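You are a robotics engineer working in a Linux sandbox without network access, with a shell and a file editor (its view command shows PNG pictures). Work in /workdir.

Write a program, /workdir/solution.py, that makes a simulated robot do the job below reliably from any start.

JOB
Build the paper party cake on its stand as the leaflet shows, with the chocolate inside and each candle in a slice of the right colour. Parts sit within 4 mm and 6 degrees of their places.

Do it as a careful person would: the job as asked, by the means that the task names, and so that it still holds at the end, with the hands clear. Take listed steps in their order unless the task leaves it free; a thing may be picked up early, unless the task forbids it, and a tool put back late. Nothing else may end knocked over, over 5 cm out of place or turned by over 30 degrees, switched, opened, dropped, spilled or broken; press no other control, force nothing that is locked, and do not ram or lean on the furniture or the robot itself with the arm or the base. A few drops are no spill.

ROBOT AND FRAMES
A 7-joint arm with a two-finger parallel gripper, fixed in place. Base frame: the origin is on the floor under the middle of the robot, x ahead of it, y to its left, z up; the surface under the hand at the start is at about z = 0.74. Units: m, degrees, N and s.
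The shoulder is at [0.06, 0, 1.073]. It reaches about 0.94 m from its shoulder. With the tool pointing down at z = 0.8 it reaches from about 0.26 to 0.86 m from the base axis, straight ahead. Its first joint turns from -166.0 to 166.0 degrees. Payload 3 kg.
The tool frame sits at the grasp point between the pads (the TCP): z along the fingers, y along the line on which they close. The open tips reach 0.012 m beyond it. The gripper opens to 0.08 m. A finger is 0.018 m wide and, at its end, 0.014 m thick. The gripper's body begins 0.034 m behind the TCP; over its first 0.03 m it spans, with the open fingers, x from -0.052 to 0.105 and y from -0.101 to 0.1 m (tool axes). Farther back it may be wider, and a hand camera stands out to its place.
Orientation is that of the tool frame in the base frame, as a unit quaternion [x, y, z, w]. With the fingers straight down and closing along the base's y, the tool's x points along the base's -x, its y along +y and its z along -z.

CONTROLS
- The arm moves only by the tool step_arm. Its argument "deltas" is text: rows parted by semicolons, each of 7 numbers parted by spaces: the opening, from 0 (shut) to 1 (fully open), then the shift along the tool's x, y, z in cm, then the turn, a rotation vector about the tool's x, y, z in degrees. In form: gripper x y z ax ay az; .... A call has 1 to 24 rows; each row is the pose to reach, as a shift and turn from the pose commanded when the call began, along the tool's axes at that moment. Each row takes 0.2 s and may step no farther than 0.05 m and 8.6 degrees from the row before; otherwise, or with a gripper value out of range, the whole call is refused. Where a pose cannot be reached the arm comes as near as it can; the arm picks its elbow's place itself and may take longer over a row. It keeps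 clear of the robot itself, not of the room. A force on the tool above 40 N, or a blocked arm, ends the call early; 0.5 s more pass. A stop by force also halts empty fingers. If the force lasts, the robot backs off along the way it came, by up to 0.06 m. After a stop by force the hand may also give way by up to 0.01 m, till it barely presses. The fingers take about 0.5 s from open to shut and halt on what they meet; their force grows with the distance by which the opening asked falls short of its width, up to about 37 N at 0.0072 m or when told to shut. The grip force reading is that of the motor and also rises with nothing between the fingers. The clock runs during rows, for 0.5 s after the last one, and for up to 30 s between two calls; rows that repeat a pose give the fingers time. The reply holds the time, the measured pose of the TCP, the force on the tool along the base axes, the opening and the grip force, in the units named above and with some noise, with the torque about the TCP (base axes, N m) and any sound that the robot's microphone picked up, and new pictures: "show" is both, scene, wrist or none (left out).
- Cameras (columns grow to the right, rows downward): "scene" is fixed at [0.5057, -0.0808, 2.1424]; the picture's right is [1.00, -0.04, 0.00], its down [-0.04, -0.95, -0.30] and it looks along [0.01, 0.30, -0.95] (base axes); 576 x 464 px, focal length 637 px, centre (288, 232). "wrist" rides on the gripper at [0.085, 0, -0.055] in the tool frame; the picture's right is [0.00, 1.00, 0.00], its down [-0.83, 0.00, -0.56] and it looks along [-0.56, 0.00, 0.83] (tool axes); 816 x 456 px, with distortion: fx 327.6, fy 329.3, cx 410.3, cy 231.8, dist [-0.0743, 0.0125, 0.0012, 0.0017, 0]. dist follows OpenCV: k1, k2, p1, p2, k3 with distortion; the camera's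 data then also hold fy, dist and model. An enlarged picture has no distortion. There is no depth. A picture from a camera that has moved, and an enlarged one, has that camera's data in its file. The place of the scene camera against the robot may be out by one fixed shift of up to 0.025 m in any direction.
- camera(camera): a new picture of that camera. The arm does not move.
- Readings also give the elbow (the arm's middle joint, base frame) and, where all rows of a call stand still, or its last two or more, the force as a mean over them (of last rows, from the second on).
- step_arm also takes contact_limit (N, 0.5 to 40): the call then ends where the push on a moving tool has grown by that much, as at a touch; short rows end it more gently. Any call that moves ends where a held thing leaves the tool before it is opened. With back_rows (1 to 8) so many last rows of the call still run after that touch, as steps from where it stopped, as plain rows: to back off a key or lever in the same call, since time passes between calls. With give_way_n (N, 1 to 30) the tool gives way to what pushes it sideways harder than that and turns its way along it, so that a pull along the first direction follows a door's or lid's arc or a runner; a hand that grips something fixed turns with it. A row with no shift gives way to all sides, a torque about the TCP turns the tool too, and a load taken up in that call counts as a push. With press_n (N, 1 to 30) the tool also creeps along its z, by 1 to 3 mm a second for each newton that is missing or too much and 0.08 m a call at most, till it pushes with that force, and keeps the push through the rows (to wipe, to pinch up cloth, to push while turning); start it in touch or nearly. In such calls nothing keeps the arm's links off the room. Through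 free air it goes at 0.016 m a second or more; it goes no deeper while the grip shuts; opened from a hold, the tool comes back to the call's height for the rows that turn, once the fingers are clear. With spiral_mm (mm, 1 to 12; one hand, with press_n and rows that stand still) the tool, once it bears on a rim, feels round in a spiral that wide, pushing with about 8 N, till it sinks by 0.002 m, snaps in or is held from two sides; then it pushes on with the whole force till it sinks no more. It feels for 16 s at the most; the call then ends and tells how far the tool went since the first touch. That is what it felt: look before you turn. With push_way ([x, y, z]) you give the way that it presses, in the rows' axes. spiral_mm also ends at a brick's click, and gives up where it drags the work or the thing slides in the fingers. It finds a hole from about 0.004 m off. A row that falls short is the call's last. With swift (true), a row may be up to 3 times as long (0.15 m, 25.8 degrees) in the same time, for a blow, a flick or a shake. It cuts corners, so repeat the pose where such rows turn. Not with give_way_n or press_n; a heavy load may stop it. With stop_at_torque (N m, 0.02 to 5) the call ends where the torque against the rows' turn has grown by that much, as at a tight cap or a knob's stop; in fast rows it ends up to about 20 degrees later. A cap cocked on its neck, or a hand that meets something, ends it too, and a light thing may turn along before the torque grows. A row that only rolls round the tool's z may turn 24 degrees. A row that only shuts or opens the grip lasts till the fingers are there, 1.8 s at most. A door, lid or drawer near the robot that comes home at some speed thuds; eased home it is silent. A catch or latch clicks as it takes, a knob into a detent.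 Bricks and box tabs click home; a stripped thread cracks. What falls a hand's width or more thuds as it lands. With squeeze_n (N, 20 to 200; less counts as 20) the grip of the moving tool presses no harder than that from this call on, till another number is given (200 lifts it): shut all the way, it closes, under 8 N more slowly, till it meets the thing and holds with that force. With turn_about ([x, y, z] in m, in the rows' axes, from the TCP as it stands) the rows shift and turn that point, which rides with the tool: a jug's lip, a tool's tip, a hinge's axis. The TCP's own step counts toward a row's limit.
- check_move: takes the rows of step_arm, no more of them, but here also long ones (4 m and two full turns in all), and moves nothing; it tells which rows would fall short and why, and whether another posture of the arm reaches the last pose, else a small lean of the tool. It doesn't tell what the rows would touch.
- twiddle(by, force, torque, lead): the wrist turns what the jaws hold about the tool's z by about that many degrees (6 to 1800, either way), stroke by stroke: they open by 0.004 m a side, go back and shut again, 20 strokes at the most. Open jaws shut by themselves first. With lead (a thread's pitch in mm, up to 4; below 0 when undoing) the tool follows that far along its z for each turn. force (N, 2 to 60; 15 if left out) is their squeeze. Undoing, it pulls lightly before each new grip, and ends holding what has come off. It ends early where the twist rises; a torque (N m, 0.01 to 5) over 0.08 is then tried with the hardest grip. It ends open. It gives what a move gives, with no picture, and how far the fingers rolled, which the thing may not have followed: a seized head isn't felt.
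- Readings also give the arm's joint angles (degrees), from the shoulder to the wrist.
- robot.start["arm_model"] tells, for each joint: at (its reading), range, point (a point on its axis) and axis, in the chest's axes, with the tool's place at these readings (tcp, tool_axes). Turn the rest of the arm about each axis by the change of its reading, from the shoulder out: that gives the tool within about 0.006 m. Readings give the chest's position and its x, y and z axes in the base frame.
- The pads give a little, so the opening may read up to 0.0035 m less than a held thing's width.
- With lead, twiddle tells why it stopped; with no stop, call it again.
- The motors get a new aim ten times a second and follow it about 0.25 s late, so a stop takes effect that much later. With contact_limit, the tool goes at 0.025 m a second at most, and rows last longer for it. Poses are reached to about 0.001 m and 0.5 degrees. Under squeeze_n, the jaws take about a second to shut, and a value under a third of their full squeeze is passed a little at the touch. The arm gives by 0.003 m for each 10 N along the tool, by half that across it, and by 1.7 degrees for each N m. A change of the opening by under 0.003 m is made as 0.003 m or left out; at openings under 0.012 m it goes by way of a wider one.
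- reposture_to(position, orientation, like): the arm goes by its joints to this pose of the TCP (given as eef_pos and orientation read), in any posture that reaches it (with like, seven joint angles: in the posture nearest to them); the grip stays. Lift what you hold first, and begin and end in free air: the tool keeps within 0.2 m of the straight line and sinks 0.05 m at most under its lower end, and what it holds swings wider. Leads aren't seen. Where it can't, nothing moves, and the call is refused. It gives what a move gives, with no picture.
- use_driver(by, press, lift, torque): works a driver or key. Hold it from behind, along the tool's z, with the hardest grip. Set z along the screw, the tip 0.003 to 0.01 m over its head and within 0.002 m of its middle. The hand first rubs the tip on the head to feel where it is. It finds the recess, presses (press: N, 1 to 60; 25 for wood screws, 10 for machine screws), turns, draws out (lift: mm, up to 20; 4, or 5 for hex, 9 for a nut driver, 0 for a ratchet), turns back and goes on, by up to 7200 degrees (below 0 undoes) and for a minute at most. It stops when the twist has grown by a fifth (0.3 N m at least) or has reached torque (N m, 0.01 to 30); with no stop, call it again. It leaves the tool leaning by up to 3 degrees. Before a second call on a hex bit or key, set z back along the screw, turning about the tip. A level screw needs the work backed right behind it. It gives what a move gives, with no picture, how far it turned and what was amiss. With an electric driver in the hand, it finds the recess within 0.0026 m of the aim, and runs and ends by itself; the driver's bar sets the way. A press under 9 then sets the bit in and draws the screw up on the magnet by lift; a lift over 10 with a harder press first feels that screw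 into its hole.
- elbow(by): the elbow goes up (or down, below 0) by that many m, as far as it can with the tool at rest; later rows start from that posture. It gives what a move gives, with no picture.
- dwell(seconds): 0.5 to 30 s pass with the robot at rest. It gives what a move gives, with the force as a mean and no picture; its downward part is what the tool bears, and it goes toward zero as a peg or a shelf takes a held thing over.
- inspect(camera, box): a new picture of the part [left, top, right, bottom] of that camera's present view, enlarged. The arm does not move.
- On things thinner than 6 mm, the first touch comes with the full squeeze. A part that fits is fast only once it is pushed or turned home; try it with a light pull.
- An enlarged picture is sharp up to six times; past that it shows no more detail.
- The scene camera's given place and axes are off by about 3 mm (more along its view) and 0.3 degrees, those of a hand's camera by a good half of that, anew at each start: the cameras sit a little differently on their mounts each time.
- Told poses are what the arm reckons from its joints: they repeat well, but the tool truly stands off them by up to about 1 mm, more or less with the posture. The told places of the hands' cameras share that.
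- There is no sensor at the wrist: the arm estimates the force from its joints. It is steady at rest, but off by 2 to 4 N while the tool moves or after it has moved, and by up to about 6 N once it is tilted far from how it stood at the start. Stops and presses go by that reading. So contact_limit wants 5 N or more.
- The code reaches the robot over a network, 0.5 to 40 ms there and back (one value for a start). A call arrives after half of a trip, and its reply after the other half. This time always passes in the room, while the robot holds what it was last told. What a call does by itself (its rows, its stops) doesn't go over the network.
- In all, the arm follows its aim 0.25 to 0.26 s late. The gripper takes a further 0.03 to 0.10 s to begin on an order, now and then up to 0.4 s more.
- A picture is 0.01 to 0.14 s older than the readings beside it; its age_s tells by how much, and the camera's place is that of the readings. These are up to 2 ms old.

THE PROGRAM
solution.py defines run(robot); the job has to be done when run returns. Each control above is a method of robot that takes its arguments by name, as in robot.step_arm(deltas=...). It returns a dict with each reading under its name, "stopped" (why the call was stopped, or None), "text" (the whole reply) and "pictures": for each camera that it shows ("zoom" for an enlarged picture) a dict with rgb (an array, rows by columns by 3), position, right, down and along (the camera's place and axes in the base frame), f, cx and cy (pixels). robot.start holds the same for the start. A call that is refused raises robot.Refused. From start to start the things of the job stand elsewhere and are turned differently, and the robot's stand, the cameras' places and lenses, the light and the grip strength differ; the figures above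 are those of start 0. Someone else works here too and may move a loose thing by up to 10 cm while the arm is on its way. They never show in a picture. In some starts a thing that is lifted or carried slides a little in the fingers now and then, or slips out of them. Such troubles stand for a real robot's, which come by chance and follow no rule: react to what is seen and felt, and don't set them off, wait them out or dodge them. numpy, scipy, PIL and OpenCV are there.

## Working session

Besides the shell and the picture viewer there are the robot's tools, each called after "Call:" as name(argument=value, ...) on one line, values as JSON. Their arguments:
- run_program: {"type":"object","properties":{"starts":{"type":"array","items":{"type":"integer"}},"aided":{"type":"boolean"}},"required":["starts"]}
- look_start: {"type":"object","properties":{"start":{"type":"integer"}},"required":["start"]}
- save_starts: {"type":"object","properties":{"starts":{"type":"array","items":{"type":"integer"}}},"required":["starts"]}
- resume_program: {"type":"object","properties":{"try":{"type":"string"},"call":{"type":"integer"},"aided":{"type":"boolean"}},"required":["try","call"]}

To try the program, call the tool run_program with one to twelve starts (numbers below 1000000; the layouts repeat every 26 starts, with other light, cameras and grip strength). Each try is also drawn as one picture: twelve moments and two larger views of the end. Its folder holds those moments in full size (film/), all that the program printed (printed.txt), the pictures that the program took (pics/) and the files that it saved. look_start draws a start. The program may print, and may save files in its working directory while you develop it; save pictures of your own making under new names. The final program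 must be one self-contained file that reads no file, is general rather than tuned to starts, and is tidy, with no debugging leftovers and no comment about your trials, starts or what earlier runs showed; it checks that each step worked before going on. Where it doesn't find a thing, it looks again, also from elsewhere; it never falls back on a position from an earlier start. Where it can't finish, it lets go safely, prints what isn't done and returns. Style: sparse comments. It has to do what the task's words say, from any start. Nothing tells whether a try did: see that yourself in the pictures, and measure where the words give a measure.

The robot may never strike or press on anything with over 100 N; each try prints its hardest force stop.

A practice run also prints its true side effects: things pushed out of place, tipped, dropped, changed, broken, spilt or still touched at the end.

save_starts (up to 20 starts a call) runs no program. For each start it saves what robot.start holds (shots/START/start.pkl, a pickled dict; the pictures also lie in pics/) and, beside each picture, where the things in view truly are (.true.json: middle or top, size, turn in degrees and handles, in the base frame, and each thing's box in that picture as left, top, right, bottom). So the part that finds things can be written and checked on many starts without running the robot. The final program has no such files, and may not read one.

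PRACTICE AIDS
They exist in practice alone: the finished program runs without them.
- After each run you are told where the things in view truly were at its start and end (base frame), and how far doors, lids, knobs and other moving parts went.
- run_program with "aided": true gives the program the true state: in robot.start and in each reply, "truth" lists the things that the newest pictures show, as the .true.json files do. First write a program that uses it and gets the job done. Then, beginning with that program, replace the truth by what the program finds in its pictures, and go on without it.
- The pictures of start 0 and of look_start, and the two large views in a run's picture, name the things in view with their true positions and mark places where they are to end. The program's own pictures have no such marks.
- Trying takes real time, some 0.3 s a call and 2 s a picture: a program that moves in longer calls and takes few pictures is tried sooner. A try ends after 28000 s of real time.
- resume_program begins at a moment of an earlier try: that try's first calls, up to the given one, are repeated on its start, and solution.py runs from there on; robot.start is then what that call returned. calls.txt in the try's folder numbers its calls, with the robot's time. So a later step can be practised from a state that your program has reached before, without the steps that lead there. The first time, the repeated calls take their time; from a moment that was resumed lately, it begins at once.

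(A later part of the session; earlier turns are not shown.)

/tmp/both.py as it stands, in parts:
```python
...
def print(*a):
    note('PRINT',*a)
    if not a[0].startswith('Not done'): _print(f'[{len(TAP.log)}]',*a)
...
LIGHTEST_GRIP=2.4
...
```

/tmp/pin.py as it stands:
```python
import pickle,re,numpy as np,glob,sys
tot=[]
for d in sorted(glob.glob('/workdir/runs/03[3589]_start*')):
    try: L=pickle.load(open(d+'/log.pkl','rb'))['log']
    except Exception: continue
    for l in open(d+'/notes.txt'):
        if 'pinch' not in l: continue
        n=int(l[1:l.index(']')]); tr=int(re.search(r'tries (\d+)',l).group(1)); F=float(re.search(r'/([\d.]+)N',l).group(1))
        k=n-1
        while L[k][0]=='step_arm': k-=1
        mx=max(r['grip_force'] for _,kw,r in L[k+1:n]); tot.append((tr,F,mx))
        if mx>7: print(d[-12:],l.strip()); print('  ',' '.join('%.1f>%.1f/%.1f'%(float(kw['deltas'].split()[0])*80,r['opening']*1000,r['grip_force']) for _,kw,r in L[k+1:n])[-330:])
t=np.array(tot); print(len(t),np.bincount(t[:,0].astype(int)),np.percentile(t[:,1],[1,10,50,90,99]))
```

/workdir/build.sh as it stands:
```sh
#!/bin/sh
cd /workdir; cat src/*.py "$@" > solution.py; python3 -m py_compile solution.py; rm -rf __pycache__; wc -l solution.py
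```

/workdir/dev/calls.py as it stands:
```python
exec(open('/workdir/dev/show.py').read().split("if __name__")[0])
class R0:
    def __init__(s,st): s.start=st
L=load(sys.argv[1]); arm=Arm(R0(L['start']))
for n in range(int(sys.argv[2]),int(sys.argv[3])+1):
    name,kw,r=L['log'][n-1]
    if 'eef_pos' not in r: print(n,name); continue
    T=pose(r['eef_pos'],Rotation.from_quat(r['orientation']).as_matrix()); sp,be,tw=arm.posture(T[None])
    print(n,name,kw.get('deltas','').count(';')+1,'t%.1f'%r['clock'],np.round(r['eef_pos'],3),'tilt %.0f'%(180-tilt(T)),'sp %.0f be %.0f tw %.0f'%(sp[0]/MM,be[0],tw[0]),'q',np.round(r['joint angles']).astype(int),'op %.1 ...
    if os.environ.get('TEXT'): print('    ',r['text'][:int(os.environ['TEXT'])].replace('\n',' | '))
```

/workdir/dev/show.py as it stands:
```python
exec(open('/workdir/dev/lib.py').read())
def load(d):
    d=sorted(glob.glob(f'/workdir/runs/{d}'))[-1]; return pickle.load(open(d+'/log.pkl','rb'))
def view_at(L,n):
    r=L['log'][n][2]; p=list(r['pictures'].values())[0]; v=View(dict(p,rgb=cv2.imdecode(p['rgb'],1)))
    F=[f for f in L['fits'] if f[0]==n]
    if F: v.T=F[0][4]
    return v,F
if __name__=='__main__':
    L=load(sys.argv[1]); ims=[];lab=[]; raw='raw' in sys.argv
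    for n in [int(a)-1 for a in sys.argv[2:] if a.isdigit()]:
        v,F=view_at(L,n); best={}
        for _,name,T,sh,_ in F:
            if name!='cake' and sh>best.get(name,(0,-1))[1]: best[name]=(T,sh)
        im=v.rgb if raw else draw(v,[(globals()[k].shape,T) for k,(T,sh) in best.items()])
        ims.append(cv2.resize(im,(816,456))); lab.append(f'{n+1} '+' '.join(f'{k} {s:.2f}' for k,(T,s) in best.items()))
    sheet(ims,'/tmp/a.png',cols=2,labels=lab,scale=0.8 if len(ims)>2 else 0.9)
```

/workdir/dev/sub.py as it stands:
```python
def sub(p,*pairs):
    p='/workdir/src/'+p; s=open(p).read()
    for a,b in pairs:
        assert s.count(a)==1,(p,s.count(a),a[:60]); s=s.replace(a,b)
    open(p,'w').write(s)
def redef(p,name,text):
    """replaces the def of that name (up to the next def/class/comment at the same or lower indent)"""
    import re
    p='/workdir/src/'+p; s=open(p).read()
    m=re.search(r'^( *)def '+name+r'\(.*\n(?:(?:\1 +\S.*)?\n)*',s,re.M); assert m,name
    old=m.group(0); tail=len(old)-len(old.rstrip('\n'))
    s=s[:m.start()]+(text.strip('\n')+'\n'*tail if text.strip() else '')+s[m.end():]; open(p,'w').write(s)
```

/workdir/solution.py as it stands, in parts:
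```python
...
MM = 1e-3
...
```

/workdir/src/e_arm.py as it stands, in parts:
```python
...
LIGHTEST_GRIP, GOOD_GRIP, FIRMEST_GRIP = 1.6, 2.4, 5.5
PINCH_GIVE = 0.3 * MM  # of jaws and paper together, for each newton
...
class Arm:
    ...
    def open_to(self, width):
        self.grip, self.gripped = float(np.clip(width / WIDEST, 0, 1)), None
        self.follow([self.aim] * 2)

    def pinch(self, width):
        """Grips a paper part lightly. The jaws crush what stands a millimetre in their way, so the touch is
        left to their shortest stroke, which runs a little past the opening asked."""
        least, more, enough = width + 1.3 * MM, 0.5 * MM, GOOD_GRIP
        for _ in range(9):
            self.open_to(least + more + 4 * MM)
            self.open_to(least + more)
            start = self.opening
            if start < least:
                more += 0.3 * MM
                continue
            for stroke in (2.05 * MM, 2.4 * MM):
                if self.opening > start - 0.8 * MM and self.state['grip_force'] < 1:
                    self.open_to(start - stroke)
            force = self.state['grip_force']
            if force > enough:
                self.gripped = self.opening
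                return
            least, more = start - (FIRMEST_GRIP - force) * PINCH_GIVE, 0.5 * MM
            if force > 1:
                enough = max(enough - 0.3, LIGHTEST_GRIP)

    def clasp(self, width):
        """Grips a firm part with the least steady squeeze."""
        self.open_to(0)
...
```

```bash
cd /workdir; sed -i 's/03\[3589\]_start/04[67]_start/' /tmp/pin.py; python /tmp/pin.py; python - <<'EOF'
import pickle
L=pickle.load(open('/workdir/runs/046_start122/log.pkl','rb'))['log']
for n in range(110,118):
    name,kw,r=L[n]; print(n+1,kw.get('deltas','')[:8],'t%.2f'%r['clock'],'%.2f/%.1f'%(r['opening']*1000,r['grip_force']),r['stopped'], r['text'][:0])
print(L[115][2]['text'])
EOF
grep -n "pinch" runs/047_start122/notes.txt
```

```text
046_start122 [117]  pinch None tries 2 49.6/21.1N
   57.2>57.0/0.2 53.2>52.9/0.0 50.8>51.1/2.4 56.5>56.2/0.1 52.5>52.2/0.1 50.2>49.6/21.3 50.2>49.6/21.1
28 [ 0 12  6  9  0  0  1] [ 2.327  2.5    2.7    3.93  16.591]
111 0.7150 - t145.80 57.00/0.2 None 
112 0.6650 0 t146.80 52.90/0.0 None 
113 0.6356 0 t147.70 51.10/2.4 None 
114 0.7059 0 t148.80 56.20/0.1 None 
115 0.6559 0 t149.80 52.20/0.1 None 
116 0.6269 0 t151.10 49.60/21.3 stopped in row 2: the held thing left the tool; the commanded pose is now the measured one 
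117 0.6269 - t151.80 49.60/21.1 None 
118 0.6269 0 t153.30 49.60/21.3 None 
clock: 151.1
eef_pos: [0.3273, 0.6248, 0.7788]
orientation: [0.924, -0.381, 0.001, -0.002]
force: [0.2, 0.4, 0.3]
mean force: [0.49, 0.55, 0.16]
wrist_torque: [-0.05, -0.05, 0.07]
opening: 0.0496
grip_force: 21.3
joint angles: [64.1, 46.3, 3.1, 94.8, -3.7, 38.8, -66.2]
elbow: [0.181, 0.2581, 1.232]
joints allow a turn about the tool's z of: [210.0, -170.0]
chest position: [-0.0001, -0.0, 1.0731]
chest axes: [[1.0, 0.0, 0.0], [0.0, 1.0, 0.0], [0.0, 0.0, 1.0]]
stopped in row 2: the held thing left the tool; the commanded pose is now the measured one
23:[53]  pinch None tries 1 51.1/2.6N
40:[74]  pinch None tries 1 51.1/2.5N
67:[114]  pinch None tries 6 49.2/3.2N
84:[136]  pinch None tries 2 51.1/2.7N
101:[158]  pinch None tries 2 51.1/2.6N
123:[187]  pinch None tries 3 51.1/2.6N
140:[215]  pinch None tries 3 57.0/4.4N
174:[262]  pinch None tries 3 57.0/3.9N
191:[290]  pinch None tries 3 35.2/2.7N
```

```bash
cd /workdir; cat > /tmp/p.py <<'EOF'
exec(open('/workdir/dev/sub.py').read())
sub('e_arm.py',
("""            least, more = start - (FIRMEST_GRIP - force) * PINCH_GIVE, 0.5 * MM
            if force > 1:
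                enough = max(enough - 0.3, LIGHTEST_GRIP)
""","""            if force > 1:
                least, more, enough = self.opening + 1.6 * MM, 0.2 * MM, max(enough - 0.3, LIGHTEST_GRIP)
            else:
                least, more = start - (FIRMEST_GRIP - force) * PINCH_GIVE, 0.5 * MM
"""),
("for _ in range(9):\n            self.open_to(least","for _ in range(12):\n            self.open_to(least"))
EOF
python /tmp/p.py
cat > dev/resume.py <<'EOF'


# feeds the first N recorded replies of an earlier try to the program, then goes on with the robot
class Resumed:
    def __init__(s,robot,run,n):
        L=pickle.load(open('/workdir/runs/'+run+'/log.pkl','rb')); s.r=robot; s.start=L['start']; s.L=L['log'][:n]; s.Refused=robot.Refused
        s.old={'__name__':'old'}; exec(open('/workdir/runs/'+run+'/solution.py').read().split('import pickle,time')[0],s.old)
    def __getattr__(s,name):
        def f(**kw):
            if not s.L: return getattr(s.r,name)(**kw)
            was,_,r=s.L.pop(0); assert was==name,(was,name,len(s.L)); r=dict(r)
            if r.get('pictures'): r['pictures']={c:dict(p,rgb=cv2.imdecode(p['rgb'],1)) for c,p in r['pictures'].items()}
            return r
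        return f
_run2=run
def run(robot):
    R=Resumed(robot,*RESUME)
    for cls,name in OLD:
        def both(self,*a,_new=getattr(globals()[cls],name),_old=getattr(R.old[cls],name,lambda s:[]),**k): return (_old if R.L else _new)(self,*a,**k)
        setattr(globals()[cls],name,both)
    _run2(R)
EOF
printf "RESUME=('039_start122',397)\nOLD=[('Arm','pinch'),('Builder','hemmed_in')]\n" | cat dev/job_run.py dev/resume.py - > /tmp/both.py; ./build.sh /tmp/both.py
```

```text
1768 solution.py
```

Call:
resume_program(try="039_start122", call=397)

```text
start 122: the program ran to its end; ended at 733 s after 168 calls; force stops 0; side effects: none; picture: runs/048_start122/film.png
truly, at the start (base frame, m): cake slice box middle [0.452, 0.621, 0.768], turned -45.0 degrees; paper candle middle [0.658, 0.41, 0.782], turned -45.0 degrees; cake slice box middle [0.328, 0.625, 0.768], turned -45.0 degrees; paper candle middle [0.689, 0.378, 0.782], turned -45.0 degrees; cake slice box middle [0.195, 0.688, 0.768], turned 1.0 degrees; paper candle middle [0.651, 0.339, 0.782], turned -45.0 degrees; cake slice box middle [0.392, 0.561, 0.768], turned -45.0 degrees; paper candle middle [0.721, 0.346, 0.782], turned -45.0 degrees; cake slice box middle [0.223, 0.491, 0.768], turned 102.0 degrees; paper candle middle [0.619, 0.371, 0.782], turned -45.0 degrees; cake slice box middle [0.388, 0.685, 0.768], turned -45.0 degrees; paper candle middle [0.682, 0.308, 0.782], turned -45.0 degrees; round tier box middle [0.339, 0.385, 0.771], turned -18.0 degrees; foil-wrapped chocolate middle [0.83, 0.284, 0.758], turned -153.0 degrees; round tier lid middle [0.631, 0.122, 0.761], turned -105.0 degrees; small top tier middle [0.654, 0.251, 0.761], turned 84.0 degrees
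truly, at the end (base frame, m): cake slice box middle [0.478, 0.439, 0.804], turned -46.0 degrees; paper candle middle [0.475, 0.436, 0.842], turned 7.0 degrees; cake slice box middle [0.465, 0.487, 0.804], turned -105.0 degrees; paper candle middle [0.461, 0.488, 0.842], turned 5.0 degrees; cake slice box middle [0.501, 0.524, 0.804], turned -166.0 degrees; paper candle middle [0.5, 0.527, 0.842], turned 16.0 degrees; cake slice box middle [0.55, 0.51, 0.804], turned 134.0 degrees; paper candle middle [0.528, 0.421, 0.842], turned -27.0 degrees; cake slice box middle [0.563, 0.461, 0.804], turned 75.0 degrees; paper candle middle [0.567, 0.46, 0.842], turned -11.0 degrees; cake slice box middle [0.527, 0.425, 0.804], turned 15.0 degrees; paper candle middle [0.553, 0.513, 0.842], turned 68.0 degrees; round tier box middle [0.514, 0.474, 0.835], turned 18.0 degrees; round tier lid middle [0.514, 0.474, 0.863], turned -75.0 degrees; small top tier middle [0.514, 0.474, 0.878], turned 123.0 degrees; star topper middle [0.514, 0.473, 0.909], turned -45.0 degrees
[102] Trying again: the pink slice was not gripped.
[225] Trying again: the brown slice was not gripped.
[334] Trying again: the pink top tier is not where it was.
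[397] Trying again: the gold star clung to a finger.
calls 565 cpu 31 clock 733.1
```

```bash
cd /workdir; awk '{n=substr($1,2)+0} n>=390' runs/048_start122/notes.txt | grep -E "cake|CHOOSE|PRINT|stop: [^N]|SITS" | cut -c1-130 | head -70
```

```text
[390]  cake [0.4 0.7 0.4] [ 0.   0.  -0.1] [0.2 0.7 0.4] [-0.  -0.  -0.1] [0.89, 0.91]
[392]  cake [ 0.  -0.1 -0.3] [0. 0. 0.] [ 0.1 -0.1 -0.2] [-0.  -0.   0.1] [0.88, 0.89]
[394]  cake [ 0.2 -0.1 -0.3] [0.  0.  0.1]  [0.7]
[397] PRINT Trying again: the gold star clung to a finger.
[399]  cake [0. 0. 0.] [0. 0. 0.]  [0.01, 0.99]
[401]  cake [0. 0. 0.] [0. 0. 0.]  [0.0, 0.99]
[403]  cake [0. 0. 0.] [0. 0. 0.]  [0.0, 0.99]
[405]  cake [0. 0. 0.] [0. 0. 0.]  [0.0, 0.99]
[406] step 6 stop: in row 4: F [ 0.6  0.7 -0.3] z 0.8118 open 7.0 
[407]  cake [0. 0. 0.] [0. 0. 0.]  [0.0]
[409]  cake [0. 0. 0.] [0. 0. 0.]  [0.0]
[414]  cake [0. 0. 0.] [0. 0. 0.]  [0.0]
[414] CHOOSE gold star cost 0.2 pitch 0 w 7 tip 41.0 r 0.77
[425]  cake [-3.1  0.3  0.3] [ 0.   0.  -0.5] [-4.3 -0.7  0.3] [-0.  -0.  -0.5] [0.77, 0.92]
[427]  cake [ 0.1 -0.2  0. ] [0.  0.  0.1] [ 0.1 -0.2  0.1] [-0.  -0.   0.1] [0.82, 0.89]
[429]  cake [ 0.   0.2 -0.3] [0.  0.  0.1]  [0.64]
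[434]  cake [-0.2 -0.1 -0.1] [ 0.  0. -0.]  [0.78]
[434]  SITS pink top tier True [ 1.2 -0.5 -0. ] tilt 0.1 yaw -0.0 [0.93, 0.92]
[434]  SITS pink top tier True [ 1.2 -0.5 -0. ] tilt 0.1 yaw -0.0 []
[434] CHOOSE blue candle cost 5.5 pitch 10 w 7 tip 32.0 r 0.73
[445]  cake [0.4 0.5 0.2] [0.  0.  0.1] [0.1 0.3 0.3] [-0.   0.  -0.1] [0.74, 0.98]
[447]  cake [-0.2 -0.2  0.1] [ 0.   0.  -0.1] [-0.3 -0.3  0.2] [-0.   0.  -0.1] [0.72, 0.98]
[448] step 6 stop: in row 6: F [-0.9  0.9  1.6] z 0.8522 open 7.0 
[449]  cake [0. 0. 0.] [0. 0. 0.]  [0.34]
[454]  cake [ 0.2 -0.2  0.2] [ 0.   0.  -0.1]  [0.53]
[454]  SITS pink slice True [ 0.6  0.3 -0. ] tilt 0.0 yaw -0.0 [0.94, 0.96]
[454]  SITS pink slice True [ 0.6  0.3 -0. ] tilt 0.0 yaw -0.0 []
[454] CHOOSE blue candle cost 6.2 pitch -10 w 7 tip 32.0 r 0.72
[465]  cake [-0.1 -0.5 -0.7] [ 0.   0.  -0.3] [-0.  -0.9 -0.7] [0.  0.  0.2] [0.8, 0.89]
[467]  cake [-0.4  0.1 -0. ] [0. 0. 0.] [-0.3  0.1  0. ] [-0. -0.  0.] [0.81, 0.89]
[469]  cake [ 0.3 -0.1 -0.1] [ 0.   0.  -0.1]  [0.72]
[474]  cake [ 0.2 -0.2  0.4] [0.  0.  0.1]  [0.73]
[474]  SITS pink slice True [ 0.5 -0.4 -0. ] tilt 0.1 yaw -0.0 [0.95, 0.98]
[474]  SITS pink slice True [ 0.5 -0.4 -0. ] tilt 0.1 yaw -0.0 []
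[474] CHOOSE blue candle cost 10.6 pitch 10 w 7 tip 32.0 r 0.77
[485]  cake [-1.2  1.2  0.6] [0.  0.  0.1] [-1.   1.2  0.4] [ 0.1 -0.1  0.2] [0.77, 0.82]
[487]  cake [ 0.  -0.2 -0.1] [ 0.  0. -0.] [-0.1 -0.3 -0.3] [ 0.1 -0.1  0.2] [0.73, 0.85]
[489]  cake [0. 0. 0.] [ 0.  0. -0.]  [0.33]
[494]  cake [-0.   0.  -0.1] [0. 0. 0.]  [0.43]
[494]  SITS pink slice True [0.2 0.1 0. ] tilt 0.0 yaw 0.0 [0.95, 0.96]
[494]  SITS pink slice True [0.2 0.1 0. ] tilt 0.0 yaw 0.0 []
[494] CHOOSE yellow candle cost 5.4 pitch 10 w 7 tip 32.0 r 0.79
[506]  cake [ 0.5 -0.2  0. ] [0. 0. 0.] [ 0.4 -0.3 -0.1] [-0.  -0.   0.2] [0.6, 0.97]
[508]  cake [-0.1  0.1  0. ] [ 0.  0. -0.] [-0.1  0.1  0. ] [ 0. -0.  0.] [0.63, 0.98]
[510]  cake [ 0.2 -0.2 -0. ] [0. 0. 0.] [ 0.1 -0.1 -0.1] [ 0. -0. -0.] [0.64, 0.97]
[511] step 6 stop: in row 6: F [-0.4  1.2  2. ] z 0.8528 open 6.7 
[512]  cake [0. 0. 0.] [0. 0. 0.]  [0.26]
[517]  cake [ 0.3  0.2 -0.6] [0.  0.  0.1]  [0.46]
[517]  SITS brown slice True [ 0.3 -0.3  0. ] tilt 0.0 yaw 0.0 [0.96, 0.96]
[517]  SITS brown slice True [ 0.3 -0.3  0. ] tilt 0.0 yaw 0.0 []
[517] CHOOSE yellow candle cost 6.7 pitch -20 w 7 tip 32.0 r 0.75
[529]  cake [-0.   0.2 -0.2] [ 0.   0.  -0.2] [ 0.2  0.2 -0.1] [ 0.1 -0.1 -0.3] [0.74, 0.8]
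[531]  cake [-0.1  0.1 -0.1] [ 0.  0. -0.] [-0.1  0.1 -0.2] [-0.   0.  -0.1] [0.75, 0.83]
[533]  cake [-0.1 -0.1  0.1] [ 0.  0. -0.] [-0.1 -0.1  0.1] [ 0. -0.  0.] [0.76, 0.84]
[535]  cake [ 0.1  0.  -0.3] [ 0.  0. -0.]  [0.74]
[540]  cake [ 0.1 -0.   0.3] [0. 0. 0.]  [0.72]
[540]  SITS brown slice True [0.1 0.9 0. ] tilt 0.0 yaw -0.0 [0.93, 0.94]
[540]  SITS brown slice True [0.1 0.9 0. ] tilt 0.0 yaw -0.0 []
[540] CHOOSE yellow candle cost 7.7 pitch -30 w 7 tip 32.0 r 0.80
[551]  cake [ 0.  -1.1  0. ] [ 0.   0.  -0.4] [-0.3 -1.3  0.4] [-0.  -0.1  0.3] [0.67, 0.69]
[553]  cake [-0.   0.1  0. ] [ 0.  0. -0.] [-0.  -0.1  0.1] [-0.1 -0.1 -0. ] [0.66, 0.71]
[555]  cake [ 0. -0.  0.] [ 0.  0. -0.] [ 0.  -0.1  0. ] [-0.1 -0.1 -0.1] [0.67, 0.72]
[556] step 6 stop: in row 6: F [-0.8  1.7  0.3] z 0.8535 open 7.0 
[557]  cake [-0.3 -0.1 -0.2] [ 0.   0.  -0.3]  [0.56]
[562]  cake [ 0.3 -0.2  0.1] [0.  0.  0.2]  [0.57]
[562]  SITS brown slice True [ 1.6 -0.4  0. ] tilt 0.1 yaw -0.0 [0.93, 0.95]
[562]  SITS brown slice True [ 1.6 -0.4  0. ] tilt 0.1 yaw -0.0 []
[565]  cake [-0.1  1.3  1.1] [0.  0.  0.7]  [0.76]
[565]  SITS  stand True [0.4 0.3 0.3] tilt 0.3 yaw 0.1 [0.88]
[565]  SITS  stand True [-0.9  0.1 -0.7] tilt 0.9 yaw -0.6 [0.88]
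```

```bash
cd /workdir; python dev/calls.py 048_start122 394 425 | grep -v inspect | cut -c1-200; for r in 039 048; do python - <<EOF
import json,glob
for f in sorted(glob.glob('/workdir/runs/${r}_start122/*.json'))+sorted(glob.glob('/workdir/runs/${r}_start122/film/*.json'))[-2:]: print(f)
EOF
done; ls runs/048_start122/film
```

```text
395 step_arm 2 t483.5 [0.518 0.476 0.925] tilt 2 sp 142 be 52 tw -43 q [ 41  29   6 100  -5  52 -85] op 12.9/0.1 F [0.1 1.  3.5]  
396 step_arm 5 t485.0 [0.518 0.476 0.964] tilt 2 sp 136 be 56 tw -43 q [ 41  26   6  99  -5  56 -86] op 12.9/0.1 F [-0.1  1.5 -3.7]  
397 step_arm 2 t486.2 [0.518 0.476 0.964] tilt 2 sp 136 be 56 tw -43 q [ 41  26   6  99  -5  56 -86] op 7.0/21.7 F [ 0.   1.5 -3.6]  
398 step_arm 19 t508.9 [0.733 0.246 0.834] tilt 1 sp 89 be 49 tw 1 q [ 28  47 -10  84  11  50 -50] op 7.0/21.7 F [-0.3  1.6  0.1]  
400 step_arm 4 t510.6 [0.733 0.246 0.82 ] tilt 1 sp 85 be 50 tw 2 q [ 29  49 -11  83  10  50 -49] op 7.0/21.6 F [ 0.   1.7 -0.4]  
402 step_arm 4 t512.1 [0.733 0.245 0.819] tilt 1 sp 85 be 50 tw 2 q [ 29  49 -11  83  10  50 -49] op 7.0/20.8 F [-0.2  1.2 -0.2]  
404 step_arm 4 t513.6 [0.733 0.244 0.82 ] tilt 1 sp 86 be 50 tw 2 q [ 28  49 -11  83  10  50 -49] op 7.0/21.4 F [-0.5  1.4  0.1]  
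406 step_arm 6 t515.0 [0.732 0.244 0.812] tilt 1 sp 86 be 49 tw 2 q [ 28  50 -10  83  10  49 -49] op 7.0/21.9 F [ 0.6  0.7 -0.3] stopped in row 4: the force on the tool changed by as much a 
408 step_arm 4 t516.5 [0.732 0.245 0.8  ] tilt 0 sp 89 be 46 tw 2 q [ 28  50 -10  84  10  47 -49] op 7.0/22.0 F [-0.5 -1.   5. ]  
410 step_arm 2 t518.1 [0.734 0.242 0.8  ] tilt 0 sp 88 be 46 tw 1 q [ 28  50 -10  84  11  46 -49] op 25.5/0.0 F [ 4.4 -3.  -0.1]  
411 step_arm 5 t519.7 [0.732 0.245 0.837] tilt 0 sp 91 be 49 tw 2 q [ 28  46 -10  85  10  50 -49] op 27.0/0.1 F [-0.1  0.4 -1.8]  
412 step_arm 2 t521.2 [0.732 0.245 0.837] tilt 0 sp 91 be 49 tw 2 q [ 28  46 -10  85  10  50 -49] op 0.0/12.0 F [-0.1  0.4 -1.8]  
413 step_arm 2 t522.4 [0.732 0.245 0.837] tilt 0 sp 91 be 49 tw 2 q [ 28  46 -10  85  10  50 -49] op 12.9/0.1 F [-0.2  0.5 -1.9]  
415 step_arm 6 t524.3 [0.728 0.243 0.838] tilt 0 sp 96 be 48 tw 2 q [ 28  45 -10  87  10  49 -48] op 12.9/0.1 F [ 0.4  1.4 -1.4]  
416 step_arm 2 t525.3 [0.728 0.243 0.838] tilt 0 sp 96 be 48 tw 2 q [ 28  45 -10  87  10  49 -48] op 17.0/0.0 F [ 0.3  1.4 -1.5]  
418 step_arm 2 t526.4 [0.728 0.243 0.839] tilt 0 sp 97 be 48 tw 3 q [ 29  45 -10  87  10  48 -48] op 17.0/0.1 F [-0.1  0.8 -1.5]  
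419 step_arm 3 t528.6 [0.727 0.243 0.8  ] tilt 0 sp 95 be 45 tw 3 q [ 28  49 -10  86  10  45 -47] op 17.0/0.1 F [-0.2  1.1  1.3]  
421 step_arm 2 t530.1 [0.727 0.243 0.801] tilt 0 sp 95 be 45 tw 3 q [ 28  49 -10  86  10  45 -47] op 7.0/21.2 F [-0.1  1.1  1.1]  
422 step_arm 5 t531.6 [0.728 0.243 0.82 ] tilt 0 sp 96 be 46 tw 3 q [ 28  47 -10  87  10  47 -47] op 7.0/21.0 F [ 0.   1.4 -2.5]  
423 step_arm 20 t536.2 [0.518 0.475 0.963] tilt 0 sp 139 be 55 tw -44 q [ 40  26   6 100  -3  55 -87] op 7.0/21.2 F [ 0.   1.9 -1.8]  
424 step_arm 2 t537.2 [0.518 0.475 0.962] tilt 0 sp 140 be 55 tw -44 q [ 40  26   6 100  -3  55 -87] op 7.0/21.3 F [-0.6  1.8 -0.9]  
00_468s.png
01_509s.png
02_509s.png
03_536s.png
04_566s.png
05_597s.png
06_597s.png
07_629s.png
08_667s.png
09_703s.png
10_703s.png
11_733s.png
```

View /workdir/runs/048_start122/film.png

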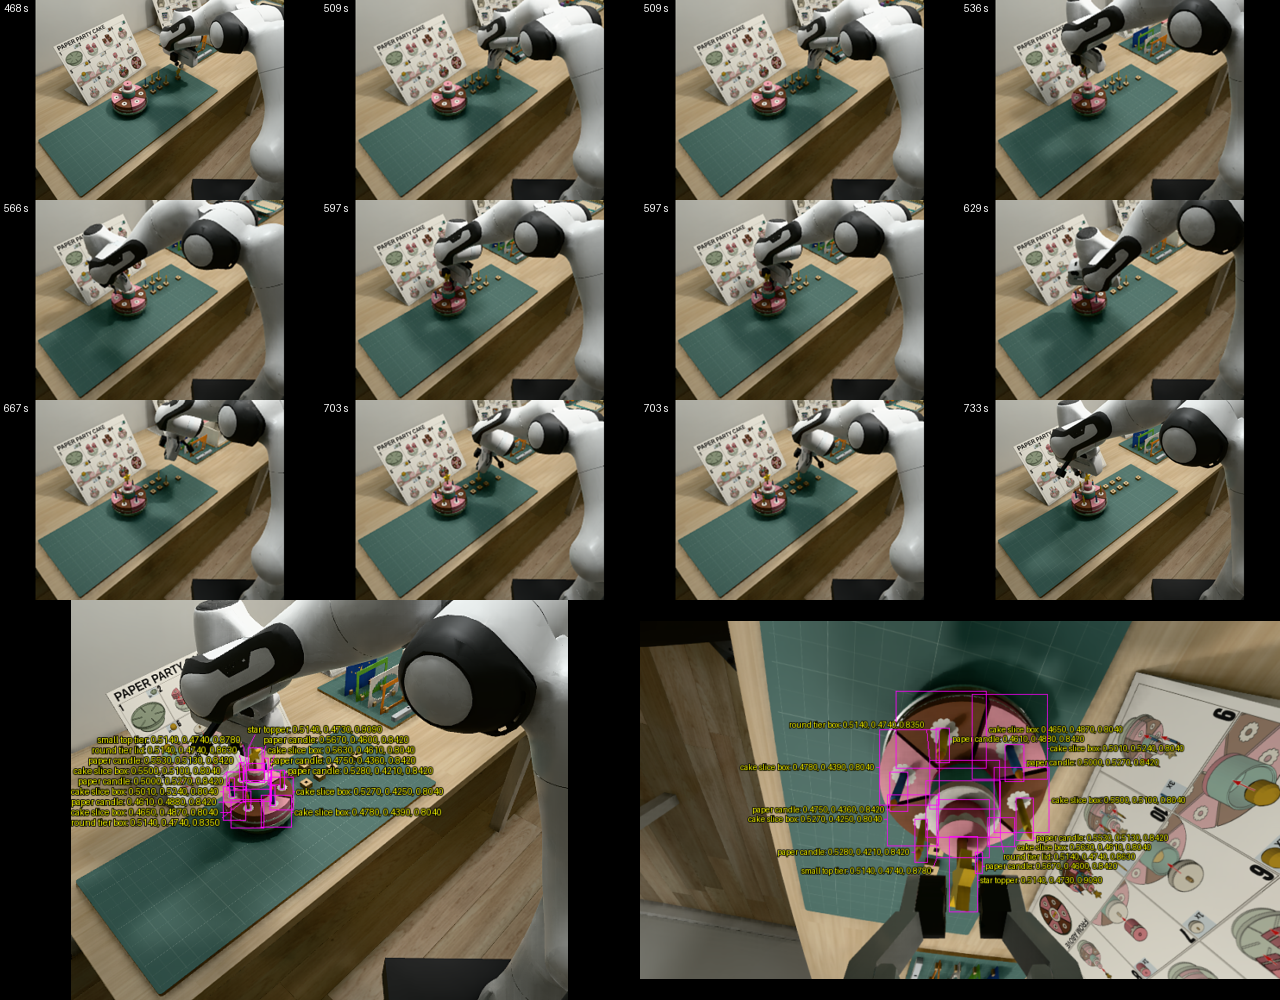

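```bash
cd /workdir; cp -r src /tmp/src_049; ./build.sh dev/job_run.py
```

```text
1745 solution.py
```

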